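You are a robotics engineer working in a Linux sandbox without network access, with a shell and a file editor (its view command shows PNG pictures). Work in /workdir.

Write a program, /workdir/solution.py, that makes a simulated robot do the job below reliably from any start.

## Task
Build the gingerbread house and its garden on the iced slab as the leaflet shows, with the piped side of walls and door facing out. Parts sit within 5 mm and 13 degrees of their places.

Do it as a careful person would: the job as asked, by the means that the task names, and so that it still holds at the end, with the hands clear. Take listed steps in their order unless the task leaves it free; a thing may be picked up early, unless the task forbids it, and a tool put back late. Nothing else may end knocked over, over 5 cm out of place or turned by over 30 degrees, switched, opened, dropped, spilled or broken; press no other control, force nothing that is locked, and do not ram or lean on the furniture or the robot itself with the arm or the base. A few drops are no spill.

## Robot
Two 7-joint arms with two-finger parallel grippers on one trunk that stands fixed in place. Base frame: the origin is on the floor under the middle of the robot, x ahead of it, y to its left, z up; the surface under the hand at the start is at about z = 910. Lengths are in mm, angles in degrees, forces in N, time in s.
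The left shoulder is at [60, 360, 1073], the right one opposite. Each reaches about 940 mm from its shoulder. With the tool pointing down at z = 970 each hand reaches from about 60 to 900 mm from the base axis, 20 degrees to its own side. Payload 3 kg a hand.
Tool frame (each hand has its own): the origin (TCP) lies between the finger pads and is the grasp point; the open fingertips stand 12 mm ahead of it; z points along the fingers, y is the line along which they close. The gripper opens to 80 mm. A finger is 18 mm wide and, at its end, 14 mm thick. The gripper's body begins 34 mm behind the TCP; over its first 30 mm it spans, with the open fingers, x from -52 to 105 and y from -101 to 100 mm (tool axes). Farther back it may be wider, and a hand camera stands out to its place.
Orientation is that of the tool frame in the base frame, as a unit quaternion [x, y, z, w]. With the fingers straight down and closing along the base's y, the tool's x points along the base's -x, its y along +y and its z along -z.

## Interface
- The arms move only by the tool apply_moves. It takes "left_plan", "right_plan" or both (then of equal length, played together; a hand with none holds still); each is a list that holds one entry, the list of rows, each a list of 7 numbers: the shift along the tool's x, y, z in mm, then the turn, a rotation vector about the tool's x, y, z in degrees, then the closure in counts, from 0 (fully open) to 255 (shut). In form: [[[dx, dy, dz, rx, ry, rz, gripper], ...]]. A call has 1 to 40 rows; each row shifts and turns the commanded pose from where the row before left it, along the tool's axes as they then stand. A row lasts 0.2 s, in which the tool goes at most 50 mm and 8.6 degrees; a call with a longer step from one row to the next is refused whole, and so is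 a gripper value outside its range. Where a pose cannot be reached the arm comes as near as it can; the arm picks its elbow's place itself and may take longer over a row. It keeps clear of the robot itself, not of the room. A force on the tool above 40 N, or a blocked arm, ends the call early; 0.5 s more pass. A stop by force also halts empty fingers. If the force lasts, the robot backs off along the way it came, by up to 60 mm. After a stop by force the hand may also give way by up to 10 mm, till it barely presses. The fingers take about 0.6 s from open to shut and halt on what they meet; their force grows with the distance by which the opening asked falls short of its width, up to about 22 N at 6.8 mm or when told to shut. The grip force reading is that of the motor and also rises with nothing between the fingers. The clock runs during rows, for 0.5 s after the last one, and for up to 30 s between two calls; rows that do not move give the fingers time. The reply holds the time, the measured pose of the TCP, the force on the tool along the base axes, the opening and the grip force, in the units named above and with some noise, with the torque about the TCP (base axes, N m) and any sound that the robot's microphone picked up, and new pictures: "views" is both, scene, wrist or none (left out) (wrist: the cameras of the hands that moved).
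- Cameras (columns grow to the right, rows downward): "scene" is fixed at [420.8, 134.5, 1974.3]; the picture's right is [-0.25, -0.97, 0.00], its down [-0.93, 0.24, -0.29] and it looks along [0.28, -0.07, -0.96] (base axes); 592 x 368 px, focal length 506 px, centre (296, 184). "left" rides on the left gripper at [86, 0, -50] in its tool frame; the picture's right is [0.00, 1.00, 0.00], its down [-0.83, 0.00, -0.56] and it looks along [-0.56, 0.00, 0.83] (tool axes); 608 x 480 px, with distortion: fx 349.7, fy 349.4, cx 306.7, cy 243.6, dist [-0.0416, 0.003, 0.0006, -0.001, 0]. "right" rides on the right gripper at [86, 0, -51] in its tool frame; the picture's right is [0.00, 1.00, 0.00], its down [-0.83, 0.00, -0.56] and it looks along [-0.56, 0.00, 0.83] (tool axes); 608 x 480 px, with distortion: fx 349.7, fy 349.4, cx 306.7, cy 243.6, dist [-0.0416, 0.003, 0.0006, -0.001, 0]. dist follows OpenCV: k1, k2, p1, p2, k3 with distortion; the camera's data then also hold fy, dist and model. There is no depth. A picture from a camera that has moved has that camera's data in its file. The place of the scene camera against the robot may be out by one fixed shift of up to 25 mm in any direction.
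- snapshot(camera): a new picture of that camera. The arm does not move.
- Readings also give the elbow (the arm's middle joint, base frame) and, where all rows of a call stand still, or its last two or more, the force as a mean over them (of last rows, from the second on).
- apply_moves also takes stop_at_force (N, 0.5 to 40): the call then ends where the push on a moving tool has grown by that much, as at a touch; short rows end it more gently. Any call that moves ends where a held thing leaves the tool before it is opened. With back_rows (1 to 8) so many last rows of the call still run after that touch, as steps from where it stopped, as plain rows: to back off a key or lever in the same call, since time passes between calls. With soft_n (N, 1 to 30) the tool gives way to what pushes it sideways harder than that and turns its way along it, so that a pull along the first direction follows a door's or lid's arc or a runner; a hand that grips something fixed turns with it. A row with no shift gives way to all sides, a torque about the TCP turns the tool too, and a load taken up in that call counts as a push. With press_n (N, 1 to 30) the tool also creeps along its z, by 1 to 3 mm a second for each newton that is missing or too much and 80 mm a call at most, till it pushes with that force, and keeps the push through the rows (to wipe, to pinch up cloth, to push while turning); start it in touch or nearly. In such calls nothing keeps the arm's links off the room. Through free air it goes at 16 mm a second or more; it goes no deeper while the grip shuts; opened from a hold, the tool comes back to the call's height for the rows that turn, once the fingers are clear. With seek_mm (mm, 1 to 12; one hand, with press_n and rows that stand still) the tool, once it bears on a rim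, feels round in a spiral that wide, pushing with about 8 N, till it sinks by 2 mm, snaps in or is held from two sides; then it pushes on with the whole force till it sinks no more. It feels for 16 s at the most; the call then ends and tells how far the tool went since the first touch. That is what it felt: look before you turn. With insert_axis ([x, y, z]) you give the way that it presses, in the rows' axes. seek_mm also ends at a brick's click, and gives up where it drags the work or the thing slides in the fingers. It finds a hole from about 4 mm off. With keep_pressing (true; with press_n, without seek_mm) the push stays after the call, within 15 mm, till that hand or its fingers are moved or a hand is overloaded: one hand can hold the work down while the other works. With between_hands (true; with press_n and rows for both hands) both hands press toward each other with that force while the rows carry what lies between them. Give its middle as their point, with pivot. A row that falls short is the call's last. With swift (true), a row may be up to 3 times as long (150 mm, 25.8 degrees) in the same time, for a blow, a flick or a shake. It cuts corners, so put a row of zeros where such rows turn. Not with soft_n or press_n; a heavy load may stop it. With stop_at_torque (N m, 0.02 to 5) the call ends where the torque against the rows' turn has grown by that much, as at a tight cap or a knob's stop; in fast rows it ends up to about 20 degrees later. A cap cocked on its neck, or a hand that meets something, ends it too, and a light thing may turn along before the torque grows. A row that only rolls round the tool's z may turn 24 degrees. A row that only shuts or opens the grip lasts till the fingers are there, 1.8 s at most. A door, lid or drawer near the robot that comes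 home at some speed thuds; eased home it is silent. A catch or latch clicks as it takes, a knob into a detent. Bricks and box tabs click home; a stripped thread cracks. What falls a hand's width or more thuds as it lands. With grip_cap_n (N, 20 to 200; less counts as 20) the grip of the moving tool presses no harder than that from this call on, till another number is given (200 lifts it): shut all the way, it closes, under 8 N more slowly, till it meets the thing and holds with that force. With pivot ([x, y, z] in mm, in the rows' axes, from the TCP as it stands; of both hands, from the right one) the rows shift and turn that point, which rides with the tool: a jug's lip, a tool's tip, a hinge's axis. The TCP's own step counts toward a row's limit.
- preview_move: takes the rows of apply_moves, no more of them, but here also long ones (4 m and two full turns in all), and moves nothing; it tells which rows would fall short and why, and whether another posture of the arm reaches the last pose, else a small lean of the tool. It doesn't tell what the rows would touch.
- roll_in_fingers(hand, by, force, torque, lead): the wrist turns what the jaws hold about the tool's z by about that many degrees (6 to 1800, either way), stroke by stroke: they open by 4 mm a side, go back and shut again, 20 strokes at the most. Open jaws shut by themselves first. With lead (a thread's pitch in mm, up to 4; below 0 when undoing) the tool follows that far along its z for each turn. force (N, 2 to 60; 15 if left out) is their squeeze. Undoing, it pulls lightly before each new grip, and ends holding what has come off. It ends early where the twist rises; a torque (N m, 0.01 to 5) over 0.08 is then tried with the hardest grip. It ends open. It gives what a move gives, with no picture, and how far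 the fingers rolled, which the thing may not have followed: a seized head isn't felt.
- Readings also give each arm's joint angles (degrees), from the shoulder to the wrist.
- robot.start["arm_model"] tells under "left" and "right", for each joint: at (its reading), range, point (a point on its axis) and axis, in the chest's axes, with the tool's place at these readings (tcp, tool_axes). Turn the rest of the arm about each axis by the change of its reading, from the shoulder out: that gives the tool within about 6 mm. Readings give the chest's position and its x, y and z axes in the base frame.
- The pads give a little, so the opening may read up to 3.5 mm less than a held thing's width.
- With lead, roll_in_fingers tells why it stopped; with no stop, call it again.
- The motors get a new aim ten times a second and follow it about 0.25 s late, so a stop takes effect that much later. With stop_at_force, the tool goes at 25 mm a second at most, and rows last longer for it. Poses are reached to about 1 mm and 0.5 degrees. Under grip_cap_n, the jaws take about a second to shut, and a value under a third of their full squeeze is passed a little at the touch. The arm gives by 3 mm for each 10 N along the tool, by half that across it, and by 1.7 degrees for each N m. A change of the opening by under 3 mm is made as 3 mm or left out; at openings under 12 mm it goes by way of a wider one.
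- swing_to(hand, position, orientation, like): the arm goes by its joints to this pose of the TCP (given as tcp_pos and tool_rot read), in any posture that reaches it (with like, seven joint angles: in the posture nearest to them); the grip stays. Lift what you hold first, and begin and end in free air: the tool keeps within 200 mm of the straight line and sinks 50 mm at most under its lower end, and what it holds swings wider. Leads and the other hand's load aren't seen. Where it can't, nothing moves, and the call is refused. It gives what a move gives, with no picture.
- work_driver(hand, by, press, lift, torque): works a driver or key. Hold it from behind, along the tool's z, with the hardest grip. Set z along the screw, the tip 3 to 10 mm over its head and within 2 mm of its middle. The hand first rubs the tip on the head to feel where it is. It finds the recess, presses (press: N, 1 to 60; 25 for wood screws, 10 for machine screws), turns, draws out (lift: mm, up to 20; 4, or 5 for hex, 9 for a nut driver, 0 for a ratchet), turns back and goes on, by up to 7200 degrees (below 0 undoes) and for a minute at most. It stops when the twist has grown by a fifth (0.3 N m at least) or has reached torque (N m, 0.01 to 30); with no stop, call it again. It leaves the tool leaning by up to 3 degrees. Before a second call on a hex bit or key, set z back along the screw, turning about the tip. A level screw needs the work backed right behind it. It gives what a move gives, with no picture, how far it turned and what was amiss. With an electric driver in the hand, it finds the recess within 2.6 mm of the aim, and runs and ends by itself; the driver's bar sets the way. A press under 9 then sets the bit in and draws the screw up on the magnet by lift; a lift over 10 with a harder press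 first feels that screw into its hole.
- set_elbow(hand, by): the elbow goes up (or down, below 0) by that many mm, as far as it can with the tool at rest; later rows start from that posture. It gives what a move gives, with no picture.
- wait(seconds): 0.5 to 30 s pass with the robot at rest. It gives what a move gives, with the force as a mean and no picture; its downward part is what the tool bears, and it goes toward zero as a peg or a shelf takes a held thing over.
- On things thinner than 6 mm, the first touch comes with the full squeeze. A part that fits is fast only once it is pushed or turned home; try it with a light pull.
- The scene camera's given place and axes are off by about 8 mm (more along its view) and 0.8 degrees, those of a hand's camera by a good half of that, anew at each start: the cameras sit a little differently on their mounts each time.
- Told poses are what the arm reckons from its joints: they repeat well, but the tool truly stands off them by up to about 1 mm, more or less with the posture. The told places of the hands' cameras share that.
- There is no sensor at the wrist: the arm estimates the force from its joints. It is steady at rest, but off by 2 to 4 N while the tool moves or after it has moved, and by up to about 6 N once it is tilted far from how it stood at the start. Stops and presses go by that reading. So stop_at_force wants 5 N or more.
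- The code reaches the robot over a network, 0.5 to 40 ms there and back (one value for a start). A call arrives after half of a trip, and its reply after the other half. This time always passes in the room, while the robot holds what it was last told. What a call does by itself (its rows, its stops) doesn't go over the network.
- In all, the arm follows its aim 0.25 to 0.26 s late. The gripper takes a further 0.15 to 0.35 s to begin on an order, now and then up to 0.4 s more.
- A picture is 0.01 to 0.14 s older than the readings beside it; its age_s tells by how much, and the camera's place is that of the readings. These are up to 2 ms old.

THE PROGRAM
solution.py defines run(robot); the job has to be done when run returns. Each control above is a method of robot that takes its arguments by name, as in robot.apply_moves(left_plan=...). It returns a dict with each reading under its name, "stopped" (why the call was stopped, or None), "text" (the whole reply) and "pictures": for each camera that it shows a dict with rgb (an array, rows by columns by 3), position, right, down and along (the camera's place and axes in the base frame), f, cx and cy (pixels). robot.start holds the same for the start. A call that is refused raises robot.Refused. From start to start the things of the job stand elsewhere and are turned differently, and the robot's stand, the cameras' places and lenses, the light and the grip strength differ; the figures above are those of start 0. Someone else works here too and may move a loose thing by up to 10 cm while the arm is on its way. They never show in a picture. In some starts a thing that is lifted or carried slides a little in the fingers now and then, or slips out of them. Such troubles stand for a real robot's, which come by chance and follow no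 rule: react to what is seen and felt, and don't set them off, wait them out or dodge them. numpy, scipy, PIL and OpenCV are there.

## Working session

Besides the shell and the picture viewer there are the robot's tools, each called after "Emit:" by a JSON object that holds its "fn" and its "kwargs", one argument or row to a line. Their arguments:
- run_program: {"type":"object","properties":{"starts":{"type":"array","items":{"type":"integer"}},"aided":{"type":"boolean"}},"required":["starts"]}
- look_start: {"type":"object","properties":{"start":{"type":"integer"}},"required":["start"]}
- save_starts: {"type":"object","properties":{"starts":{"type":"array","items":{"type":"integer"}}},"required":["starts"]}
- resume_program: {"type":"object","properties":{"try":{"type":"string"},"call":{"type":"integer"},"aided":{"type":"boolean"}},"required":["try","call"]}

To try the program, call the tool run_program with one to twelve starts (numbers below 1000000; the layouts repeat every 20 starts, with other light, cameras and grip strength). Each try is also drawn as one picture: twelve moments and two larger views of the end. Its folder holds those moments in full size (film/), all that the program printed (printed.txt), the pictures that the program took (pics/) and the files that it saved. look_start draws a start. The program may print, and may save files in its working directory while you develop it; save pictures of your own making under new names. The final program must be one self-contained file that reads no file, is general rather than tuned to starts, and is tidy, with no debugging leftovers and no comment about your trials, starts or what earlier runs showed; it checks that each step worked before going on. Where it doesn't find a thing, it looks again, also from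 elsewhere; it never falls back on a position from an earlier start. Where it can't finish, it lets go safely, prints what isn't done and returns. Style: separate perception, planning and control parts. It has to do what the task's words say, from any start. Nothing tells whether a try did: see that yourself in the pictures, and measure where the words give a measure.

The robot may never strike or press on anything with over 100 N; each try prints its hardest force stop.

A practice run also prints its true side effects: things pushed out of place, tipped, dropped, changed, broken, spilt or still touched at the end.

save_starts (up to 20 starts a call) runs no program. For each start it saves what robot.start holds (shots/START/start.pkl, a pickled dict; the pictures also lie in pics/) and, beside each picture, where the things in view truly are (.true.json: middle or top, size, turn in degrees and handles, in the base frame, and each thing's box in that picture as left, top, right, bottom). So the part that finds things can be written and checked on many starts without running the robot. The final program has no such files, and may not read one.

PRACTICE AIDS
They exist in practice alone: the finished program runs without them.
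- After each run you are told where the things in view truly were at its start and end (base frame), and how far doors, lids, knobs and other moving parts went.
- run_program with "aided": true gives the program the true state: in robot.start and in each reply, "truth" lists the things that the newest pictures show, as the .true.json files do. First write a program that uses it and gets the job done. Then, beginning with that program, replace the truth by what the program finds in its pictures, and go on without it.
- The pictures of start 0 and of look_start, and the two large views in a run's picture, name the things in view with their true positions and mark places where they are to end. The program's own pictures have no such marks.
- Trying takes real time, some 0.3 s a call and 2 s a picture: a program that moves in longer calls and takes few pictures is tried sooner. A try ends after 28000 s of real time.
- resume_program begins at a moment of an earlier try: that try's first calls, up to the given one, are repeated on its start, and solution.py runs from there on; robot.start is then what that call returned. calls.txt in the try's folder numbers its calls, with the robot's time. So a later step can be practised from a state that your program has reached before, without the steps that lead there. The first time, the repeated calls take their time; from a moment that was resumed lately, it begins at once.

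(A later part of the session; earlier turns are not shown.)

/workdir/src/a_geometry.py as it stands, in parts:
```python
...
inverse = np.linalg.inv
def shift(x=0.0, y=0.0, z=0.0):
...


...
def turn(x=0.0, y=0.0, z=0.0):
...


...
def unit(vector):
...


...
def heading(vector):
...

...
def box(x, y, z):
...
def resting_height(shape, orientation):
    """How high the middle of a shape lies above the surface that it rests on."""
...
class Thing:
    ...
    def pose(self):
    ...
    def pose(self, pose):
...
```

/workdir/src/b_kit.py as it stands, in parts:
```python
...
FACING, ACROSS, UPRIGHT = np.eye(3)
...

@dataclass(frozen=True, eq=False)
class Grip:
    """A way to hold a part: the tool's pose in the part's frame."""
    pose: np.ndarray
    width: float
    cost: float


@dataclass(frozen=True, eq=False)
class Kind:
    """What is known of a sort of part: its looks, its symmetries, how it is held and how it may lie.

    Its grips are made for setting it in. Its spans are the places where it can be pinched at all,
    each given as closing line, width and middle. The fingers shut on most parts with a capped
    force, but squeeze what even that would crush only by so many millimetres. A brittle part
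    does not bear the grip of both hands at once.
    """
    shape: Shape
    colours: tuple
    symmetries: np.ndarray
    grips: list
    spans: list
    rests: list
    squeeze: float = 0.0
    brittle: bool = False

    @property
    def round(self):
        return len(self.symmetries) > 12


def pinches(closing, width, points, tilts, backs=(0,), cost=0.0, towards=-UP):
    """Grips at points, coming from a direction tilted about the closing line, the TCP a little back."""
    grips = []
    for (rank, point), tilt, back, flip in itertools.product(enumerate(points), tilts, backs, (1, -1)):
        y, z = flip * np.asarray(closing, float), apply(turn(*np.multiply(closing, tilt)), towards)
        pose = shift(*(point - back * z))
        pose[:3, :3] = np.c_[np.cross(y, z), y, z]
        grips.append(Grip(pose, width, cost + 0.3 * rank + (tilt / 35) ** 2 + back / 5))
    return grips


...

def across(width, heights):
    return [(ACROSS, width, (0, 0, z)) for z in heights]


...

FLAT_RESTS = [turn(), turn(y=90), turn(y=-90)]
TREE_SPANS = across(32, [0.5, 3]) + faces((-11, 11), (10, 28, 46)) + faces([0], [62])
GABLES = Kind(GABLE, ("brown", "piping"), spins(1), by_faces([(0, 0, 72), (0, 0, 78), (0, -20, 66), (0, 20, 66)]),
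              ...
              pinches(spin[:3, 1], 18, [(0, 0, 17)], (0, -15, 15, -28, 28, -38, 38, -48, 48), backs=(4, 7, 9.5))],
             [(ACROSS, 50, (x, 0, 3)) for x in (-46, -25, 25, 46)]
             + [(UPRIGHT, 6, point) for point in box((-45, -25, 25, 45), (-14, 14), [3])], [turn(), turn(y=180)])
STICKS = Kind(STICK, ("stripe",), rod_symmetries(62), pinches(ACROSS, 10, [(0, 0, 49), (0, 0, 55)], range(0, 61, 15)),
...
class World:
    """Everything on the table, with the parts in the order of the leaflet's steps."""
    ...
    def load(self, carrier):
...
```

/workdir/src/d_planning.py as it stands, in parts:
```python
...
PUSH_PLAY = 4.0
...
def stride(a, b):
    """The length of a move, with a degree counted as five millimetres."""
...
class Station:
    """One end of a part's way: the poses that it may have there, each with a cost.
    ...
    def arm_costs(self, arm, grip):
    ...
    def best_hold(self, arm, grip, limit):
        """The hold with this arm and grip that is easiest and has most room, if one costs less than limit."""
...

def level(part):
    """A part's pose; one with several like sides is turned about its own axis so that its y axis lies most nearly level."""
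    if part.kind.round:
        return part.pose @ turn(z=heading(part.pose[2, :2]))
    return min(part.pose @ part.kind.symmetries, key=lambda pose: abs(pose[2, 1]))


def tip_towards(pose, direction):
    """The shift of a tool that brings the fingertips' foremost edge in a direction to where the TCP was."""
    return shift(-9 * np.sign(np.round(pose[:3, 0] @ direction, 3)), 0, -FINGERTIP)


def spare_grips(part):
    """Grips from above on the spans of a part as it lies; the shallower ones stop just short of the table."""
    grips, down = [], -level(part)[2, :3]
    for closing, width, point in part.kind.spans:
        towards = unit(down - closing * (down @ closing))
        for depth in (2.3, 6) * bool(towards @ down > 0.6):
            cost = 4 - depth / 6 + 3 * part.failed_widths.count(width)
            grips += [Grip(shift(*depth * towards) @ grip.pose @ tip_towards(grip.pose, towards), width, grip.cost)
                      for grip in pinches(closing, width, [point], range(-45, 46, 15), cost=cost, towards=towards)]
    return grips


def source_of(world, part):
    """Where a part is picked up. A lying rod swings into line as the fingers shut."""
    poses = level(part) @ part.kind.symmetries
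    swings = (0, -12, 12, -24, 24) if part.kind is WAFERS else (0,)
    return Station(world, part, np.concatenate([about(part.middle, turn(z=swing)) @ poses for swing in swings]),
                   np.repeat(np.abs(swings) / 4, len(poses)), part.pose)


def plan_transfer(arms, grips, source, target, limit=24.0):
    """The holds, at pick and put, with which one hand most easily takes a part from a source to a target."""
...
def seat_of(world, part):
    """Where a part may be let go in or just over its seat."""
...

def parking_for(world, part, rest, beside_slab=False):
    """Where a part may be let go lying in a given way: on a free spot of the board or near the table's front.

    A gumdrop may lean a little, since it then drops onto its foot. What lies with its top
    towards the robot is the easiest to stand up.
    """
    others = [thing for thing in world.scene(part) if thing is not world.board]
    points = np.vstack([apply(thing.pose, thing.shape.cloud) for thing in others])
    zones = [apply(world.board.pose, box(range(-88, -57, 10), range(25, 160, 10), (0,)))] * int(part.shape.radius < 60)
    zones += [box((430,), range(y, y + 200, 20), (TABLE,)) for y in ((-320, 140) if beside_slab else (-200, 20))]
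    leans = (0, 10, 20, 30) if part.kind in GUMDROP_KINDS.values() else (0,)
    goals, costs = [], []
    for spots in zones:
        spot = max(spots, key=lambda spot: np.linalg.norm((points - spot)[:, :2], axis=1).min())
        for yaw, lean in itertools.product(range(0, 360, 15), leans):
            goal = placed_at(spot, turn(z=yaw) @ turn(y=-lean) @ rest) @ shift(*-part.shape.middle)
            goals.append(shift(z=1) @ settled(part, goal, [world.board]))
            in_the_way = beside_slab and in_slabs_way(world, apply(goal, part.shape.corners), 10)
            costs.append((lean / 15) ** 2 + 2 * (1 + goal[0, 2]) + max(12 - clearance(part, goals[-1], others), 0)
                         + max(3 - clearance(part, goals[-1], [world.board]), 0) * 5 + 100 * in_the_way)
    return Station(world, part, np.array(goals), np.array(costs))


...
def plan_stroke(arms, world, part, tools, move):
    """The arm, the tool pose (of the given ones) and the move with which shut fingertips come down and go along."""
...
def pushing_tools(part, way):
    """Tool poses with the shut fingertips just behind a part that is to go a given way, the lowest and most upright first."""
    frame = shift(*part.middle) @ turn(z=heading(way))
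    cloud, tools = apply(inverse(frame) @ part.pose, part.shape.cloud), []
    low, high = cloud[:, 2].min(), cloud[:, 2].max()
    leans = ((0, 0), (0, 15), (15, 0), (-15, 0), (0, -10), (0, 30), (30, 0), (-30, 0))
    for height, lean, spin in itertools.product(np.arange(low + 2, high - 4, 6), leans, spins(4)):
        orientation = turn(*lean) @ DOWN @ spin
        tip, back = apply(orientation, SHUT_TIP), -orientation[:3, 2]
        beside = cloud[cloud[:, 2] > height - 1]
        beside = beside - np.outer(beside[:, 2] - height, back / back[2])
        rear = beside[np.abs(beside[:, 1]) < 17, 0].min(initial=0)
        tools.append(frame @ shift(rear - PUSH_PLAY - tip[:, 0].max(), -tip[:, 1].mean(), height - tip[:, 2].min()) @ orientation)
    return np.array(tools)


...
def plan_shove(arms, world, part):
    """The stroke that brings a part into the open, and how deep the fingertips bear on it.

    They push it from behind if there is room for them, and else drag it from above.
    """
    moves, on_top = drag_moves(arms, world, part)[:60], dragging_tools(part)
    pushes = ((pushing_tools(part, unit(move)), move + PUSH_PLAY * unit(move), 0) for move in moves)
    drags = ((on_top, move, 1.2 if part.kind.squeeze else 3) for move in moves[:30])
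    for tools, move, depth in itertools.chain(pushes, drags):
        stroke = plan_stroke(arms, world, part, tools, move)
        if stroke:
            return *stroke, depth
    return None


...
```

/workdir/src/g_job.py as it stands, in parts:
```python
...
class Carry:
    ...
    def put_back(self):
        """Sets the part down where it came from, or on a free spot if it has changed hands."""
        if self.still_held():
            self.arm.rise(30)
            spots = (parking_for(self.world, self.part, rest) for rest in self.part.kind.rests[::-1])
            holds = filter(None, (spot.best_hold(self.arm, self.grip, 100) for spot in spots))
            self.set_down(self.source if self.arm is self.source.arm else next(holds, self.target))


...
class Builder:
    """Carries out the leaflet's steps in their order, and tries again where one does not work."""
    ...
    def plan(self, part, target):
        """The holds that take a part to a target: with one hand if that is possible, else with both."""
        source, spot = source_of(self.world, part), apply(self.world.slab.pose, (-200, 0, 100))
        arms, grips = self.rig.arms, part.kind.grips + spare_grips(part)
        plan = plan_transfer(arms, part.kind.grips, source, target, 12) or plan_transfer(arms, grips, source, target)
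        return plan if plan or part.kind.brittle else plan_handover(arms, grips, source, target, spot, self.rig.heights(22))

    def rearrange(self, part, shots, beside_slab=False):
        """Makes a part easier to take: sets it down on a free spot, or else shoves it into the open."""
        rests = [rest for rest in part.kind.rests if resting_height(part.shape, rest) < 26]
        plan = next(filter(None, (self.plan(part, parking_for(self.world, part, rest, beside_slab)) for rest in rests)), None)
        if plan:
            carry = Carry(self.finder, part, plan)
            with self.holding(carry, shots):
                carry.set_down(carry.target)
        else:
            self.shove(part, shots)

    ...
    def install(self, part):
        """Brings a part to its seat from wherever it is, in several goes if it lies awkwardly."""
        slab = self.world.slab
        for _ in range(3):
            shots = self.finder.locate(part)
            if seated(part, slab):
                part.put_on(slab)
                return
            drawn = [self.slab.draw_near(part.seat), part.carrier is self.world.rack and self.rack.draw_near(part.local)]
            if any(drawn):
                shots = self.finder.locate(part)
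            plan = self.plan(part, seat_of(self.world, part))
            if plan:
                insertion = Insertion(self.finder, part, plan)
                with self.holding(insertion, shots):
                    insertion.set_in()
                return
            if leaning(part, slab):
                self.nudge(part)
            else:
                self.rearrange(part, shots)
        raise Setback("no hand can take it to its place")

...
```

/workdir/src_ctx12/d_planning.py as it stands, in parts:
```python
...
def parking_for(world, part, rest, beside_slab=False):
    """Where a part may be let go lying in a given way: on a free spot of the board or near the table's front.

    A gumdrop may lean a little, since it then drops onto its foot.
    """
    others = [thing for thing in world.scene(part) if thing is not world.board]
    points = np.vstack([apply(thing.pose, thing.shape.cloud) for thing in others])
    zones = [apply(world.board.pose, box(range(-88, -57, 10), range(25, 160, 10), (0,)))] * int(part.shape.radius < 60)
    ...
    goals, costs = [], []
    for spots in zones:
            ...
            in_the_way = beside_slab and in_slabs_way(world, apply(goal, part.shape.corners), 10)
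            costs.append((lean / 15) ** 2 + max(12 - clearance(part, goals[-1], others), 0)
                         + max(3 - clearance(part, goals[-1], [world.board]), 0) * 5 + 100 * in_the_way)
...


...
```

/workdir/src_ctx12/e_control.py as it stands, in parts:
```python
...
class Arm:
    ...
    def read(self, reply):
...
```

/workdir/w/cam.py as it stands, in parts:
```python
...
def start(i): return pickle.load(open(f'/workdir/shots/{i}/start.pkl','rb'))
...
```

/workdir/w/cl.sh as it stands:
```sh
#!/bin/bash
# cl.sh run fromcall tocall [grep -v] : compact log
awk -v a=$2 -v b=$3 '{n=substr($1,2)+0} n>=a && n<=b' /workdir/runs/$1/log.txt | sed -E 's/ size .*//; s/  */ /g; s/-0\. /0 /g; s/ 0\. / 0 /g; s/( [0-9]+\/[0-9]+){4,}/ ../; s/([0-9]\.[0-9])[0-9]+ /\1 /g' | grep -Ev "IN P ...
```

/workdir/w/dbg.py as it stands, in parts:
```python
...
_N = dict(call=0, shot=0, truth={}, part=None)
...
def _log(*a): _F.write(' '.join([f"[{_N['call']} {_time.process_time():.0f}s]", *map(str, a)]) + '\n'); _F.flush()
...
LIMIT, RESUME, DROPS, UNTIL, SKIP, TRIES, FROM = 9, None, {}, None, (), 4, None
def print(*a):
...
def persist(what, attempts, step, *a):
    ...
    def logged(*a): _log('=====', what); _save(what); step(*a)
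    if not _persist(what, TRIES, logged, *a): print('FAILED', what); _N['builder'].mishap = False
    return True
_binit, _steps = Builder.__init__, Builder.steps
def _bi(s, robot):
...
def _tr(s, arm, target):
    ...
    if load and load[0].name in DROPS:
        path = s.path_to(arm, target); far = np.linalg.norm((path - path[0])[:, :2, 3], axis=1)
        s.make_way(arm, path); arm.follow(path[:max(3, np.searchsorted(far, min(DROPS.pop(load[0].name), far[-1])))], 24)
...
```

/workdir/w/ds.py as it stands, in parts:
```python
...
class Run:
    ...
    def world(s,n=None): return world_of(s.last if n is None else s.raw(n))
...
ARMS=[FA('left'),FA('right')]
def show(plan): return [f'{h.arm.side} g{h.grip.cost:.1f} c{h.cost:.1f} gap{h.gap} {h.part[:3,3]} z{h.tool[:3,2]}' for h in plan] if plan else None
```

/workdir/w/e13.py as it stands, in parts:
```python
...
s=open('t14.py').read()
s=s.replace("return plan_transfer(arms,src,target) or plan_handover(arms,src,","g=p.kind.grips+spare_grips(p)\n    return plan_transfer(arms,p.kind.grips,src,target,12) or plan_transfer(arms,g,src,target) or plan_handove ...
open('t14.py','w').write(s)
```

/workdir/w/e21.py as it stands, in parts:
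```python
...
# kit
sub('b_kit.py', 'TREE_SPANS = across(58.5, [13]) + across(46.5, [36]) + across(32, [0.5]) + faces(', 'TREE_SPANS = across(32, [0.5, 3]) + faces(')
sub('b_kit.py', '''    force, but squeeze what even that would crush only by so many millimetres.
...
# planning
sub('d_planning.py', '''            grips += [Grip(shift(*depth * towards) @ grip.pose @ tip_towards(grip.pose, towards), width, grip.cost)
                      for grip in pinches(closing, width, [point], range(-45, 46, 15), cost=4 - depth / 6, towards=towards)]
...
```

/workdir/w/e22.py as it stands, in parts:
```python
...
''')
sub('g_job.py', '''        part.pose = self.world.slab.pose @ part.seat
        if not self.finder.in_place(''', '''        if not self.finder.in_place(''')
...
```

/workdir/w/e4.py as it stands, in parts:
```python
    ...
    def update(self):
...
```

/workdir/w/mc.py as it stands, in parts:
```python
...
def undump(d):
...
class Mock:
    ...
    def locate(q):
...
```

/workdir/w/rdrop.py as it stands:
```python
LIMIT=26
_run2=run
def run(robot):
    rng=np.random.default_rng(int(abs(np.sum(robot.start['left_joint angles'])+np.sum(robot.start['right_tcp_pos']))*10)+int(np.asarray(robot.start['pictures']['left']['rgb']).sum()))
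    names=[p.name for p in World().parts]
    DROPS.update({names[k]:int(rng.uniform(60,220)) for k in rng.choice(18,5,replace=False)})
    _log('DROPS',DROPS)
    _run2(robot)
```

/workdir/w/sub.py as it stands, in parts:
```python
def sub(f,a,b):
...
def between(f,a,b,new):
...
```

```bash
cd /workdir/runs; grep -E "holds .*\(46" 035_start130/log.txt 035_start138/log.txt | cut -c1-110 | head -20; awk '$1>=916 && $1<=926' 035_start130/moves.txt | sed -E 's/\[[^]]*\]//; s/  */ /g' | cut -c1-120;  awk '$1>=1326 && $1<=1338' 035_start138/moves.txt | sed -E 's/\[[^]]*\]//; s/  */ /g' | cut -c1-120; W=200 ../w/cl.sh 035_start138 1150 1262 "XXX" | grep -v feel | tail -22
```

```text
035_start130/log.txt:[924 369s]   holds right False (46.5, 0.5) 0.0 0.0
035_start130/log.txt:[998 436s]   holds right False (46.5, 0.5) 0.0 0.0
035_start130/log.txt:[1042 460s]   holds right False (46.5, 0.5) 0.0 0.0
035_start130/log.txt:[1210 523s]   holds right False (46.5, 0.5) 0.0 0.1
035_start130/log.txt:[1254 547s]   holds right False (46.5, 0.5) 0.0 0.1
035_start130/log.txt:[1300 572s]   holds right False (46.5, 0.5) 0.0 0.0
035_start130/log.txt:[1394 618s]   holds right False (46.5, 0.5) 0.4 0.0
035_start130/log.txt:[1433 645s]   holds right False (46.5, 0.5) 0.0 0.0
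035_start130/log.txt:[1470 670s]   holds right False (46.5, 0.5) 0.0 0.1
035_start130/log.txt:[1509 695s]   holds right False (46.5, 0.5) 0.0 0.0
035_start130/log.txt:[1576 725s]   holds right False (46.5, 0.5) 0.0 0.1
035_start138/log.txt:[1258 662s]   holds right False (46.5, 0.5) 0.2 0.1
035_start138/log.txt:[1296 686s]   holds right False (46.5, 0.5) 0.0 0.1
035_start138/log.txt:[1338 712s]   holds right False (46.5, 0.5) 0.0 3.0
035_start138/log.txt:[1559 766s]   holds right False (46.5, 0.5) 37.8 17.1
035_start138/log.txt:[1615 800s]   holds right False (46.5, 0.5) 0.0 0.1
035_start138/log.txt:[1657 828s]   holds right False (46.5, 0.5) 0.0 33.7
035_start138/log.txt:[1709 871s]   holds right False (46.5, 0.5) 0.0 35.1
916 right 1 [380.1 2.3 968.3] [-1.5 -1.4 1.2] 63.4 0.1 [ 35 7 28 130 -49 71 -43] 
917 right 5 [393.1 -9.7 950.3] [-0.5 -2. 0.8] 63.4 0.0 [ 34 8 27 131 -51 68 -43] 
918 right 8 [409.4 -28.1 926.4] [ 1.2 -1.3 2. ] 63.4 0.1 [ 32 10 25 133 -55 65 -41] 
919 right 1 [409.7 -27.9 926.2] [-0.5 -0.1 3.8] 0.0 0.2 [ 32 10 25 133 -55 65 -41] 
920 right 1 [409.7 -27.9 926.1] [-0.1 0.1 3.7] 0.0 0.0 [ 32 10 25 133 -55 65 -41] 
921 right 1 [409.7 -27.9 926.1] [-0.1 0.2 3.7] 0.0 0.1 [ 32 10 25 133 -55 64 -41] 
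922 right 1 [409.7 -27.9 926.1] [-0.1 0.3 3.7] 0.0 0.2 [ 32 10 25 133 -55 64 -41] 
923 right 1 [409.7 -27.9 926.1] [-0.1 0.1 3.7] 0.0 0.1 [ 32 10 25 133 -55 64 -41] 
924 right 1 [409.7 -27.9 926.1] [-0.1 0.1 3.6] 0.0 0.0 [ 32 10 25 133 -55 64 -41] 
925 right 1 [409.5 -28. 926.1] [ 0.4 -0.1 1.8] 51.5 0.0 [ 32 10 25 133 -55 65 -41] 
926 right 1 [409.6 -28. 926.1] [ 0.4 -0.2 1.7] 51.5 0.1 [ 32 10 25 133 -55 65 -41] 
1326 right 27 [486.2 140.9 967.4] [ 1.1 -0.6 1.9] 79.8 0.2 [ 13 38 56 104 -81 79 -57] 
1328 right 1 [486.2 140.8 967.5] [ 1.1 -0.5 1.9] 63.8 0.0 [ 13 38 56 104 -81 79 -57] 
1329 right 1 [486.2 140.8 967.5] [ 1.1 -0.5 1.9] 63.8 0.0 [ 13 38 56 104 -81 79 -57] 
1330 right 4 [500.8 134.6 950.5] [ 0.5 -1.3 2.7] 63.8 0.1 [ 13 40 55 104 -83 77 -57] 
1331 right 8 [523.2 125.9 925.7] [-0.2 -1.1 1.7] 63.8 0.1 [ 13 42 52 103 -85 75 -57] 
1332 right 1 [520.4 127.6 928.5] [-5. -0.4 6.5] 37.2 8.8 [ 13 42 52 103 -85 75 -57] 
1333 right 1 [519.3 128.2 929.4] [-8.1 0.3 9.8] 29.4 8.1 [ 13 42 52 103 -85 74 -57] 
1334 right 1 [519.3 128.5 929.6] [-7.1 1. 9.5] 21.3 7.7 [ 13 42 52 103 -85 74 -57] 
1335 right 1 [517.7 129.7 931.4] [-0.7 -0.4 2. ] 0.0 3.2 [ 13 42 52 103 -85 74 -57] stopped in row 1 (right hand):
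1336 right 1 [519.4 128.2 929.8] [-0.4 -0.8 0.9] 0.0 3.2 [ 13 42 52 103 -85 74 -57] 
1337 right 1 [519.3 128.3 929.9] [-0.4 -0.7 0.8] 0.0 2.5 [ 13 42 52 103 -85 74 -57] 
1338 right 1 [519.3 128.3 930. ] [-0.5 -0.6 0.9] 0.0 3.0 [ 13 42 52 103 -85 74 -57] 
[1152 593s] measured [-13.8 0.1 -0.8 -0.4 0.0 0.02] in hand [-0.4 0.0 0.9 -0.0 -0.2 -0.06] belief-truth [ 0.3 -0.8 0.59]
[1160 602s] measured [0.9 0.3 0.2 0.0 0.0 0.05] in hand [-0.6 0.0 0.7 -0.0 -0.2 -0.11] belief-truth [ 0.4 -0.6 -0.25]
[1164 602s] holds right True (13,) 12.3 0.9
[1177 604s] recognise [349, 350] green tree 0.8 184/226 33/209 [721.8 179.7 948.06] x [ 1. -0.0 0 ] z [-0.0 -0.9 -0.28] belief-truth [ 0.8 -0.2 -0.94]
[1177 605s] plan green tree NONE
[1177 607s] plan green tree NONE
[1183 609s] TEXT ["stopped in row 3 (left hand): the force on the tool changed by as much as was asked; the commanded pose now lies on the row's line, as far along as the tool got"]
[1192 614s] recognise [352, 353, 354] green tree 0.8 .. [756.4 181.8 931.42] x [0 0 -1.] z [-0.0 -1. 0 ] belief-truth [ 0.4 -0.2 0.42]
[1192 615s] plan green tree NONE
[1192 616s] plan green tree NONE
[1207 623s] recognise [356, 357, 358] green tree 0.0 .. [683.1 313.2 924.24] x [ 0.0 0.2 -0.98] z [0.0 0.9 0.2 ] belief-truth [-50.8 90.2 -6.76]
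[1207 634s] recognise [356, 357, 358] green tree 0.7 .. [734.6 222.3 930.57] x [-0.0 -0.1 -0.99] z [-0.0 -0.9 0.16] belief-truth [ 0.6 -0.6 -0.43]
[1207 635s] plan green tree NONE
[1207 636s] plan green tree | left g3.8 c0.0 gap76 at[-10.5 0 20.37] z[-0.0 -0.2 -0.97] | left g3.8 c0.5 gap76 at[-10.5 0 20.37] z[-0.1 0.0 -0.99]
[1225 636s] PRINT Setback (check the house): no hand can take it to its place.
[1225 636s] ===== check the house
[1241 654s] IN PLACE green tree False [230.7 91.38] [-225.6 -25.4 -41.25] belief-truth [ 0.6 -0.8 0.25]
[1245 660s] recognise [366, 367] green tree 0.8 290/340 37/341 [430.0 160.8 912.95] x [0 0 -1.] z [-0.9 0.2 0 ] belief-truth [ 1.0 -1.1 -0.05]
[1245 661s] plan green tree | right g5.3 c5.9 gap64 at[-12.5 0 38.15] z[ 0.6 -0.1 -0.71] | right g5.3 c2.3 gap64 at[-12.5 0 38.15] z[ 0.7 -0.0 -0.71]
[1258 662s] holds right False (46.5, 0.5) 0.2 0.1
```

```bash
cd /workdir/w; cat > e23.py <<'EOF'
from sub import *
sub('b_kit.py', '''@dataclass(frozen=True, eq=False)
class Kind:''', '''@dataclass(frozen=True, eq=False)
class Span:
    """A place where a part can be pinched at all, and by how much the fingers may tilt there."""
    closing: np.ndarray
    width: float
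    middle: tuple
    tilt: int = 45


@dataclass(frozen=True, eq=False)
class Kind:''')
between('b_kit.py', '''    Its grips are made for setting it in.''', '''    """
    shape: Shape''', '''    Its grips are made for setting it in; its spans serve once it has fallen. The fingers shut on
    most parts with a capped force, but squeeze what even that would crush only by so many
    millimetres. A brittle part does not bear the grip of both hands at once.
''')
between('b_kit.py', 'def across(width', 'FLAT_RESTS = ', '''def across(width, heights, tilt=45):
    return [Span(ACROSS, width, (0, 0, z), tilt) for z in heights]


def upright(height, places):
    return [Span(UPRIGHT, height, (0, y, height / 2)) for y in places]


def faces(places, heights):
    return [Span(FACING, 7, point) for point in box((0,), places, heights)]


''')
sub('b_kit.py', 'TREE_SPANS = across(32, [0.5, 3]) + faces((-11, 11), (10, 28, 46)) + faces([0], [62])',
 '''TREE_SPANS = (across(58.5, [13], 15) + across(46.5, [36], 15) + across(32, [0.5, 3], 30)
              + faces((-11, 11), (10, 28, 46)) + faces([0], [62]))''')
sub('b_kit.py', '[(ACROSS, 50, (x, 0, 3))', '[Span(ACROSS, 50, (x, 0, 3))')
sub('b_kit.py', '[(UPRIGHT, 6, point)', '[Span(UPRIGHT, 6, point)')
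between('d_planning.py', '    for closing, width, point in part.kind.spans:', '    return grips\n', '''    for span in part.kind.spans:
        towards, tilts = unit(down - span.closing * (down @ span.closing)), range(-span.tilt, span.tilt + 1, 15)
        for depth in (2.3, 6) * bool(towards @ down > 0.6):
            cost = 4 - depth / 6 + 3 * part.failed_widths.count(span.width)
            grips += [Grip(shift(*depth * towards) @ grip.pose @ tip_towards(grip.pose, towards), grip.width, grip.cost)
                      for grip in pinches(span.closing, span.width, [span.middle], tilts, cost=cost, towards=towards)]
''')
EOF
python e23.py; cat m0.txt m1.txt | grep -E "tree" | awk '{print $2}' > sub2.txt; export OMP_NUM_THREADS=1 OPENBLAS_NUM_THREADS=1; (python mc.py plan $(awk 'NR%2==0' sub2.txt) > m2.txt 2>&1 &); (python mc.py plan $(awk 'NR%2==1' sub2.txt) > m3.txt 2>&1 &) ; for i in $(seq 57); do sleep 5; pgrep -f mc.py >/dev/null || break; done; cat m2.txt m3.txt | cut -d' ' -f1 | sort | uniq -c; cat m2.txt m3.txt | grep -v "^ok" | sed -E 's/\([a-z]*\[[^]]*\]\)//g; s/  */ /g' | cut -c1-170
```

```text
      5 LOOP
      4 STUCK
     51 ok
LOOP 11_10_1 white tree [-28 133 2] z67 x24 push[14 -4] push[12 -7] push[14 0] push[-12 -7] push[14 -4] push[-14 -4] 14s
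STUCK 15_10_1 white tree [-94 136 2] z106 x60 3s
STUCK 10_10_0 white tree [-15 169 1] z103 x51 push[-44 -4] 5s
STUCK 03_10_0 white tree [-97 140 0] z97 x40 4s
STUCK 04_10_1 white tree [-43 71 3] z90 x180 20s
LOOP 03_10_1 white tree [-22 130 4] z66 x27 push[24 -2] push[13 -5] push[11 -8] push[23 -8] push[-24 2] push[-13 -6] 14s
LOOP 05_10_0 white tree [-33 126 7] z66 x149 push[34 0] push[34 0] push[34 0] push[34 0] push[34 0] push[34 0] 13s
LOOP 15_10_0 white tree [21 91 21] z108 x90 push[-59 120] push[21 61] push[-44 3] push[-54 4] push[-64 4] push[-64 4] 24s
LOOP 18_10_1 white tree [-108 133 3] z71 x26 push[-204 4] push[-204 4] push[-204 4] push[-194 3] push[-194 3] push[-194 3] 12s
```

```bash
cd /workdir/w; cat > e24.py <<'EOF'
from sub import *
sub('d_planning.py', '''        rear = beside[np.abs(beside[:, 1]) < 17, 0].min(initial=0)
        tools.append(frame @ shift(rear - PUSH_PLAY - tip[:, 0].max(), -tip[:, 1].mean(), height - tip[:, 2].min()) @ orientation)
''', '''        if (np.abs(beside[:, 1]) < 6).sum() > 10:
            rear = beside[np.abs(beside[:, 1]) < 17, 0].min() - PUSH_PLAY
            tools.append(frame @ shift(rear - tip[:, 0].max(), -tip[:, 1].mean(), height - tip[:, 2].min()) @ orientation)
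''')
EOF
python e24.py;  cat m0.txt m1.txt | grep -v "^ok" | awk '{print $2}' > sub2.txt; export OMP_NUM_THREADS=1 OPENBLAS_NUM_THREADS=1; (python mc.py plan $(awk 'NR%2==0' sub2.txt) > m2.txt 2>&1 &); (python mc.py plan $(awk 'NR%2==1' sub2.txt) > m3.txt 2>&1 &) ; for i in $(seq 100); do sleep 5; pgrep -f mc.py >/dev/null || break; done; cat m2.txt m3.txt | cut -d' ' -f1 | sort | uniq -c; cat m2.txt m3.txt | grep -v "^ok" | sed -E 's/  */ /g' | cut -c1-190
```

```text
      7 LOOP
     19 STUCK
      8 ok
STUCK 04_10_1 white tree [-43 71 3] z90 x180 19s
STUCK 15_10_1 white tree [-94 136 2] z106 x60 3s
STUCK 19_17_1 right stick [-132 -46 5] z90 x105 9s
STUCK 03_16_1 left stick [-108 -52 5] z90 x45 5s
STUCK 05_08_0 wafer roll [ 14 -62 6] z90 x75 46s
LOOP 10_05_1 door [-58 46 15] z90 x128 park:r13.6 ([ 13 -395]) park:r5.5 ([0 0]) park:r5.5 ([0 0]) park:r5.5 ([0 0]) park:r5.5 ([0 0]) park:r5.5 26s
LOOP 11_00_0 plain gable [ 57 131 3] z68 x158 push[-23 -6] ([0 2]) push[-23 -6] ([0 2]) push[-10 -10] ([0 0]) push[-10 -10] ([0 0]) push[-23 -6] ([0 0]) push[ 10 -10] 29s
STUCK 13_01_0 star gable [ 58 307 5] z90 x180 push[-13 4] ([-10 2]) 5s
STUCK 18_00_0 plain gable [116 295 -2] z105 x164 3s
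STUCK 19_16_0 left stick [ -62 -137 -13] z90 x75 7s
STUCK 01_16_1 left stick [-140 41 5] z90 x165 14s
STUCK 03_10_0 white tree [-97 140 0] z97 x40 4s
STUCK 07_03_0 right side wall [ 0 -15 4] z90 x180 11s
STUCK 10_02_1 left side wall [ 0 12 4] z90 x180 13s
LOOP 11_10_1 white tree [-28 133 2] z67 x24 push[14 -4] ([12 1]) push[12 -7] ([ 9 -4]) push[14 0] ([8 7]) push[-12 -7] ([-9 -4]) push[14 -4] ([12 1]) push[-14 -4] 14s
STUCK 13_02_0 left side wall [ 0 15 4] z90 x180 8s
STUCK 14_02_0 left side wall [ 0 14 4] z90 x180 12s
STUCK 17_00_1 plain gable [ 60 181 2] z70 x20 push[-33 9] ([-20 9]) 6s
STUCK 00_16_0 left stick [-138 50 5] z90 x105 11s
LOOP 03_10_1 white tree [-22 130 4] z66 x27 push[24 -2] ([0 0]) push[13 -5] ([12 3]) push[11 -8] ([0 0]) push[23 -8] ([19 7]) push[-24 2] ([-15 -7]) push[-13 -6] 14s
LOOP 05_10_0 white tree [-33 126 7] z66 x149 push[34 -2] ([0 0]) push[34 -2] ([0 0]) push[34 -2] ([0 0]) push[34 -2] ([0 0]) push[34 -2] ([0 0]) push[34 0] 14s
STUCK 09_13_1 yellow gumdrop [166 -67 -8] z92 x79 11s
STUCK 10_10_0 white tree [-15 169 1] z103 x51 push[-44 -4] ([-33 -11]) 6s
STUCK 12_08_1 wafer roll [ 20 -67 6] z90 x75 35s
LOOP 15_10_0 white tree [21 91 21] z108 x90 push[-59 120] ([ 8 27]) push[21 61] ([10 36]) push[-44 3] ([-29 0]) push[-54 4] ([1 0]) push[-64 4] ([1 0]) push[-64 4] 22s
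LOOP 18_10_1 white tree [-108 133 3] z71 x26 push[-204 4] ([-1 -1]) push[-204 4] ([-1 1]) push[-204 4] ([ 0 -1]) push[-194 3] ([0 0]) push[-194 3] ([0 0]) push[-194 3] 12s
```

```bash
cd /workdir/w; cat > e25.py <<'EOF'
from sub import *
sub('d_planning.py', "if (np.abs(beside[:, 1]) < 6).sum() > 10:", "if ((np.abs(beside[:, 1]) < 8) & (beside[:, 2] > height + 3)).sum() > 10:")
EOF
python e25.py; cat > t30.py <<'EOF'
from mc import *
d=pickle.load(open('drops/10_05_1.pkl','rb'));w=undump(d['world']);p=w.parts[d['k']]
from ds import ARMS
print(w.slab.pose[:3,3],p.middle)
for rest in p.kind.rests:
    pl=plan_transfer(ARMS,p.kind.grips+spare_grips(p),source_of(w,p),parking_for(w,p,rest));print(show(pl), pl and pl[-1].part[:3])
    if pl: 
        p.pose=pl[-1].part;break
t=seat_of(w,p);s=source_of(w,p)
for a in ARMS: print(a.side,min(t.arm_costs(a,g).min() for g in p.kind.grips),min(s.arm_costs(a,g).min() for g in p.kind.grips), [h.cost for h in (t.best_hold(a,g,30) for g in p.kind.grips) if h][:5])
EOF
python t30.py; python mc.py plan 18_10_1 05_10_0 11_00_0 03_10_1 | cut -c1-200
```

```text
[701.44  25.78 928.  ] [645.62  75.26 942.8 ]
NONE None
r13.6 [[  -0.   -0.   -1.  684.]
 [   0.   -1.    0. -320.]
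 [  -1.    0.    0.  926.]]
left 0.0 inf [np.float64(2.1618540738278975), np.float64(4.510422517676686), np.float64(2.309220223449936), np.float64(4.520670134924396), np.float64(1.0462129308072736)]
right 0.28575695518672384 1.8514269668847245 [np.float64(2.381373840455314), np.float64(4.579388964512722), np.float64(2.5384405570457007), np.float64(4.601236288676085), np.float64(1.263499838733023)]Traceback (most recent call last):
  File "/workdir/w/mc.py", line 98, in <module>
    for f in sys.argv[2:]: recover(f if '/' in f else f'drops/{f}.pkl')
                           ~~~~~~~^^^^^^^^^^^^^^^^^^^^^^^^^^^^^^^^^^^^^
  File "/workdir/w/mc.py", line 89, in recover
    try: b.install(p);res='ok';break
         ~~~~~~~~~^^^
  File "S", line 2384, in install
  File "S", line 2307, in rearrange
  File "/workdir/w/mc.py", line 79, in shove
    pl=plan_shove(arms,w,q)
  File "S", line 1362, in plan_shove
  File "S", line 1317, in plan_stroke
  File "S", line 1084, in hindrance
ValueError: matmul: Input operand 1 has a mismatch in its core dimension 0, with gufunc signature (n?,k),(k,m?)->(n?,m?) (size 0 is different from 4)
```

```bash
cd /workdir/w; cat > e26.py <<'EOF'
from sub import *
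between('d_planning.py', 'def level(part):', 'def tip_towards', '''def level(kind, pose):
    """The pose that looks the same for a sort of part and has its y axis most nearly level."""
    if kind.round:
        return pose @ turn(z=heading(pose[2, :2]))
    return min(pose @ kind.symmetries, key=lambda same: abs(same[2, 1]))


''')
sub('d_planning.py', '''def spare_grips(part):
    """Grips from above on the spans of a part as it lies; the shallower ones stop just short of the table."""
    grips, down = [], -level(part)[2, :3]
''', '''def all_grips(part, pose):
    """A part's grips, and more from above on its spans as it lies; the shallower ones stop just short of the table."""
    grips, down = list(part.kind.grips), -level(part.kind, pose)[2, :3]
''')
sub('d_planning.py', 'poses = level(part) @ part.kind.symmetries', 'poses = level(part.kind, part.pose) @ part.kind.symmetries')
sub('d_planning.py', 'def parking_for(world, part, rest, beside_slab=False):', '''def onward_costs(arms, world, part, poses):
    """For poses that differ only in place and heading, how hard one arm would find the way on to the part's seat."""
    poses = poses @ inverse(poses[0]) @ level(part.kind, poses[0])
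    source, target = Station(world, part, poses, 0), seat_of(world, part)
    costs = [grip.cost + source.arm_costs(arm, grip) + target.arm_costs(arm, grip).min()
             for arm, grip in itertools.product(arms, all_grips(part, poses[0])) if target.arm_costs(arm, grip).min() < 12]
    return np.min([np.full(len(poses), 20), *costs], 0)


def parking_for(arms, world, part, rest, beside_slab=False):''')
sub('d_planning.py', '''    A gumdrop may lean a little, since it then drops onto its foot. What lies with its top
    towards the robot is the easiest to stand up.
''', '''    A gumdrop may lean a little, since it then drops onto its foot.
''')
sub('d_planning.py', ' + 2 * (1 + goal[0, 2])', '')
sub('d_planning.py', '''    return Station(world, part, np.array(goals), np.array(costs))
''', '''    onward = np.repeat(onward_costs(arms, world, part, np.array(goals[::len(leans)])), len(leans))
    return Station(world, part, np.array(goals), costs + (onward - onward.min()) / 2)
''')
sub('d_planning.py', '''        stroke = plan_stroke(arms, world, part, tools, move)
''', '''        stroke = len(tools) and plan_stroke(arms, world, part, tools, move)
''')
sub('g_job.py', 'parking_for(self.world, self.part, rest) for', 'parking_for(self.rig.arms, self.world, self.part, rest) for')
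sub('g_job.py', 'part.kind.grips + spare_grips(part)', 'all_grips(part, part.pose)')
sub('g_job.py', '''        rests = [rest for rest in part.kind.rests if resting_height(part.shape, rest) < 26]
        plan = next(filter(None, (self.plan(part, parking_for(self.world, part, rest, beside_slab)) for rest in rests)), None)
''', '''        parkings = (parking_for(self.rig.arms, self.world, part, rest, beside_slab)
                    for rest in part.kind.rests if resting_height(part.shape, rest) < 26)
        plan = next(filter(None, (self.plan(part, parking) for parking in parkings)), None)
''')
EOF
python e26.py; sed -i 's/p.kind.grips+spare_grips(p)/all_grips(p,p.pose)/; s/parking_for(w,/parking_for(arms,w,/' t14.py mc.py;  cat m0.txt m1.txt | grep -E "park|door" | awk '{print $2}' > sub2.txt; wc -l sub2.txt; export OMP_NUM_THREADS=1 OPENBLAS_NUM_THREADS=1; (python mc.py plan $(awk 'NR%2==0' sub2.txt) > m2.txt 2>&1 &); (python mc.py plan $(awk 'NR%2==1' sub2.txt) > m3.txt 2>&1 &) ; for i in $(seq 114); do sleep 5; pgrep -f mc.py >/dev/null || break; done; cat m2.txt m3.txt | cut -d' ' -f1 | sort | uniq -c; cat m2.txt m3.txt | grep -E "door|LOOP|STUCK|Error" | sed -E 's/  */ /g' | cut -c1-150
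```

```text
96 sub2.txt
      4 LOOP
      1 STUCK
     91 ok
LOOP 02_05_1 door [-78 87 3] z90 x0 park:r6.2 ([ 47 -379]) park:r5.5 ([0 0]) park:r5.5 ([0 0]) park:r5.5 ([0 0]) park:r5.5 ([0 0]) park:r5.5 51s
ok 04_05_0 door [-96 16 25] z0 x90 in:l4.1 1s
ok 05_05_1 door [-122 29 4] z90 x0 park:l8.9 ([-163 -39]) in:l4.0 5s
ok 06_05_1 door [-91 25 25] z0 x90 in:l4.2 1s
ok 11_05_1 door [-43 212 5] z90 x180 park:l5.6 ([-242 -189]) in:r11.6 7s
ok 12_05_1 door [-118 29 3] z90 x0 park:r8.1 ([ 54 -340]) in:r5.5 5s
ok 13_05_1 door [-47 94 4] z90 x180 park:l5.9 ([-262 1]) in:r12.8 7s
LOOP 14_03_1 right side wall [ -2 -79 4] z90 x0 park:r5.5 ([-134 -254]) park:r5.3 ([0 0]) park:r5.3 ([0 0]) park:r5.3 ([0 0]) park:r5.3 ([0 0]) park:r
ok 15_05_1 door [-82 118 4] z90 x0 park:r7.7 ([ 17 -365]) park:r1.2 ([0 0]) in:r4.5 11s
ok 16_05_0 door [-34 161 2] z55 x144 in:l6.7 1s
ok 17_05_0 door [-90 49 25] z0 x90 in:l4.2 1s
ok 18_05_1 door [-136 -6 3] z90 x0 park:l8.2 ([-163 96]) in:r6.7 5s
ok 19_05_0 door [-98 3 25] z0 x90 in:r4.4 1s
ok 00_05_1 door [-98 1 25] z0 x90 in:l4.0 1s
ok 01_05_0 door [-49 179 27] z0 x90 in:l4.8 1s
ok 02_05_0 door [ -7 137 -1] z120 x143 park:l5.6 ([-234 102]) park:l11.5 ([ 209 -530]) in:r4.3 14s
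ok 03_05_1 door [-114 36 3] z90 x0 park:l5.8 ([-145 164]) park:l10.1 ([ 153 -494]) in:r4.0 15s
STUCK 04_05_1 door [-93 -1 16] z90 x90 DRAG[-40 -1] ([-40 -1]) 28s
ok 07_05_0 door [-108 105 3] z90 x0 park:r8.2 ([ -26 -416]) park:r1.4 ([0 0]) in:r5.1 10s
ok 08_05_1 door [-69 118 25] z0 x90 in:l4.2 1s
ok 09_05_0 door [-67 63 3] z90 x180 park:l6.8 ([-215 96]) park:l8.4 ([0 0]) in:l4.1 11s
ok 12_05_0 door [-28 149 -5] z66 x156 in:l6.7 1s
ok 13_05_0 door [-77 104 25] z0 x90 in:l4.3 1s
ok 19_05_1 door [-89 24 25] z0 x90 in:r4.2 1s
ok 00_05_0 door [-75 93 25] z0 x90 in:l4.2 1s
ok 01_05_1 door [-84 148 0] z94 x10 park:l6.9 ([-148 101]) park:l8.3 ([0 0]) in:r6.1 14s
ok 03_05_0 door [-30 147 -3] z71 x157 in:l8.6 1s
ok 07_05_1 door [-78 166 -9] z101 x14 park:l5.1 ([-206 -7]) park:l8.4 ([0 0]) in:r6.4 13s
ok 08_05_0 door [-75 95 25] z0 x90 in:l4.2 1s
ok 09_05_1 door [-60 159 -15] z90 x180 park:l5.9 ([-228 0]) in:r12.1 7s
ok 10_05_0 door [-43 154 10] z62 x111 park:l3.2 ([-236 19]) in:r6.2 6s
ok 14_05_1 door [-67 157 0] z85 x121 park:l10.1 ([ -83 -544]) in:r4.4 6s
LOOP 00_00_0 plain gable [ 55 130 4] z67 x157 DRAG[-19 -6] ([-19 -6]) DRAG[-29 -9] ([-29 -9]) DRAG[-38 -12] ([-38 -12]) DRAG[-7 -7] ([-7 -7]) DRAG[ -1
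ok 05_05_0 door [-134 -1 4] z90 x0 park:r7.2 ([ -6 -239]) park:r2.6 ([0 0]) in:r5.0 10s
ok 06_05_0 door [-57 149 7] z0 x90 park:l3.3 ([-231 -38]) in:r6.1 6s
ok 10_05_1 door [-58 46 15] z90 x128 park:r13.8 ([ 13 -395]) in:r10.2 9s
ok 11_05_0 door [-52 106 3] z90 x180 park:l5.8 ([-232 -83]) in:r12.7 7s
ok 14_05_0 door [-96 23 25] z0 x90 in:l4.2 1s
LOOP 15_05_0 door [-64 -14 4] z90 x180 DRAG[-70 5] ([-70 5]) park:r5.6 ([ 78 -236]) park:r5.5 ([0 0]) park:r5.5 ([0 0]) park:r5.5 ([0 0]) park:r5.5 40
ok 16_05_1 door [-88 36 25] z0 x90 in:l4.2 1s
ok 17_05_1 door [-51 108 3] z90 x180 park:l6.2 ([-230 57]) in:r13.5 7s
ok 18_05_0 door [-72 37 3] z90 x180 park:l5.9 ([-227 -147]) park:l10.3 ([ 125 -157]) in:r5.0 11s
```

```bash
cd /workdir/w; cat > e27.py <<'EOF'
from sub import *
sub('d_planning.py', '''    goals, costs = [], []
    for spots in zones:
        spot = max(spots, key=lambda spot: np.linalg.norm((points - spot)[:, :2], axis=1).min())
''', '''    lies_so = level(part.kind, part.pose)[2] @ level(part.kind, rest)[2] > 0.95
    goals, costs = [], []
    for spots in zones:
        spot = max(spots, key=lambda spot: np.linalg.norm((points - spot)[:, :2], axis=1).min())
        futile = lies_so and np.linalg.norm((part.middle - spot)[:2]) < 20
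''')
sub('d_planning.py', '''            costs.append((lean / 15) ** 2 + max(12''', '''            costs.append((lean / 15) ** 2 + 8 * futile + max(12''')
EOF
python e27.py; grep -n "def parking_for" -A26 ../src/d_planning.py; python mc.py plan 02_05_1 14_03_1 15_05_0 00_00_0| cut -c1-220
```

```text
407:def parking_for(arms, world, part, rest, beside_slab=False):
408-    """Where a part may be let go lying in a given way: on a free spot of the board or near the table's front.
409-
410-    A gumdrop may lean a little, since it then drops onto its foot.
411-    """
412-    others = [thing for thing in world.scene(part) if thing is not world.board]
413-    points = np.vstack([apply(thing.pose, thing.shape.cloud) for thing in others])
414-    zones = [apply(world.board.pose, box(range(-88, -57, 10), range(25, 160, 10), (0,)))] * int(part.shape.radius < 60)
415-    zones += [box((430,), range(y, y + 200, 20), (TABLE,)) for y in ((-320, 140) if beside_slab else (-200, 20))]
416-    leans = (0, 10, 20, 30) if part.kind in GUMDROP_KINDS.values() else (0,)
417-    lies_so = level(part.kind, part.pose)[2] @ level(part.kind, rest)[2] > 0.95
418-    goals, costs = [], []
419-    for spots in zones:
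420-        spot = max(spots, key=lambda spot: np.linalg.norm((points - spot)[:, :2], axis=1).min())
421-        futile = lies_so and np.linalg.norm((part.middle - spot)[:2]) < 20
422-        for yaw, lean in itertools.product(range(0, 360, 15), leans):
423-            goal = placed_at(spot, turn(z=yaw) @ turn(y=-lean) @ rest) @ shift(*-part.shape.middle)
424-            goals.append(shift(z=1) @ settled(part, goal, [world.board]))
425-            in_the_way = beside_slab and in_slabs_way(world, apply(goal, part.shape.corners), 10)
426-            costs.append((lean / 15) ** 2 + 8 * futile + max(12 - clearance(part, goals[-1], others), 0)
427-                         + max(3 - clearance(part, goals[-1], [world.board]), 0) * 5 + 100 * in_the_way)
428-    onward = np.repeat(onward_costs(arms, world, part, np.array(goals[::len(leans)])), len(leans))
429-    return Station(world, part, np.array(goals), costs + (onward - onward.min()) / 2)
430-
431-
432-def openness(arms, part, pose, obstacles):
433-    """How well a part lies for being taken, in mm: with room from the points that stand higher, and within easy reach."""
ok 02_05_1 door [-78  87   3] z90 x0 park:r6.2 ([  47 -379]) park:r5.8 ([-209  130]) park:r7.0 ([ 209 -130]) in:r6.1 22s
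ok 14_03_1 right side wall [ -2 -79   4] z90 x0 park:r5.5 ([-134 -254]) park:r5.5 ([-140   93]) in:rH7.1 12s
ok 15_05_0 door [-64 -14   4] z90 x180 DRAG[-70   5] ([-70   5]) park:r5.6 ([  78 -236]) park:r5.8 ([-199   50]) park:r7.0 ([199 -50]) in:r4.0 31s
LOOP 00_00_0 plain gable [ 55 130   4] z67 x157 DRAG[-19  -6] ([-19  -6]) DRAG[-29  -9] ([-29  -9]) DRAG[-38 -12] ([-38 -12]) DRAG[-7 -7] ([-7 -7]) DRAG[ -1 -10] ([ -1 -10]) DRAG[-68 -42] 26s
```

```bash
cd /workdir/w; python - <<'EOF'
from sub import *
sub('g_job.py','''        slab = self.world.slab
        for _ in range(3):
            shots = self.finder.locate(part)''','''        slab = self.world.slab
        for _ in range(5):
            shots = self.finder.locate(part)''')
s=open('dbg.py').read()
s=s.replace("""far = np.linalg.norm((path - path[0])[:, :2, 3], axis=1)""","""far = np.r_[0, np.cumsum([stride(a, b) for a, b in itertools.pairwise(path)])]""")
s=s.replace("print('FAILED', what); _N['builder'].mishap = False","print('FAILED', what); _N['builder'].mishap = False; _BAD.append(what)")
s=s.replace("_binit, _steps =","""_BAD = []
_review = Builder.review
Builder.review = lambda s, parts: _review(s, [p for p in parts if not any(p.name in w for w in _BAD) and not any(k in p.name for k in SKIP)])
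_plan_shove = plan_shove
def plan_shove(arms, world, part):
    r = _plan_shove(arms, world, part); _log('  SHOVE', part.name, *((r[0].side, r[1][:3, 3], r[1][:3, 2], r[2], r[3]) if r else ['NONE'])); return r
_binit, _steps =""")
open('dbg.py','w').write(s)
open('rdrop.py','w').write('''LIMIT,TRIES=40,3
_run2=run
def run(robot):
    rng=np.random.default_rng(int(abs(np.sum(robot.start['left_joint angles'])+np.sum(robot.start['right_tcp_pos']))*10)+int(np.asarray(robot.start['pictures']['left']['rgb']).sum()))
    names=[p.name for p in World().parts]
    DROPS.update({names[rng.choice(k)]:int(rng.uniform(50,260)) for k in ([4,5,5],[6,7],[8],[9,10,10],[11,12,13],[14,15],[16,17])})
    _log('DROPS',DROPS)
    _run2(robot)
''')
EOF
grep -n "def shove" -A22 ../src/g_job.py; cd ..; w/build.sh dbg rdrop
```

```text
319:    def shove(self, part, shots):
320-        """Slides a part along with the shut fingertips, and then looks whether a tray has gone along."""
321-        plan = plan_shove(self.rig.arms, self.world, part)
322-        if not plan:
323-            raise Setback("no hand can take it as it lies")
324-        arm, tool, move, depth = plan
325-        touched = [tray for tray in self.world.trays if clearance(part, part.pose, [tray]) < 10]
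326-        self.rig.make_way(arm, shift(*move) @ tool)
327-        self.finder.confirm(part, shots, self.rig.look_from(arm, shift(z=STANDOFF) @ tool))
328-        arm.set_opening(0)
329-        arm.follow([shift(z=20) @ tool], 10)
330-        if arm.feel_way(shift(z=-depth) @ tool) < depth + 2.5:
331-            part.put_on(None)
332-            part.pose = shift(*move) @ part.pose
333-            arm.feel_way(shift(*move) @ arm.pose, 5, 12)
334-            arm.feel_way(shift(*-PUSH_PLAY * unit(move) * (not depth)) @ arm.pose)
335-        arm.rise(STANDOFF)
336-        for tray in touched:
337-            self.finder.refind(tray, arm)
338-
339-    def nudge(self, part):
340-        """Pushes a part that leans in its slot upright with the shut fingertips."""
341-        plan = plan_nudge(self.rig.arms, self.world, part)
2544 solution.py
```

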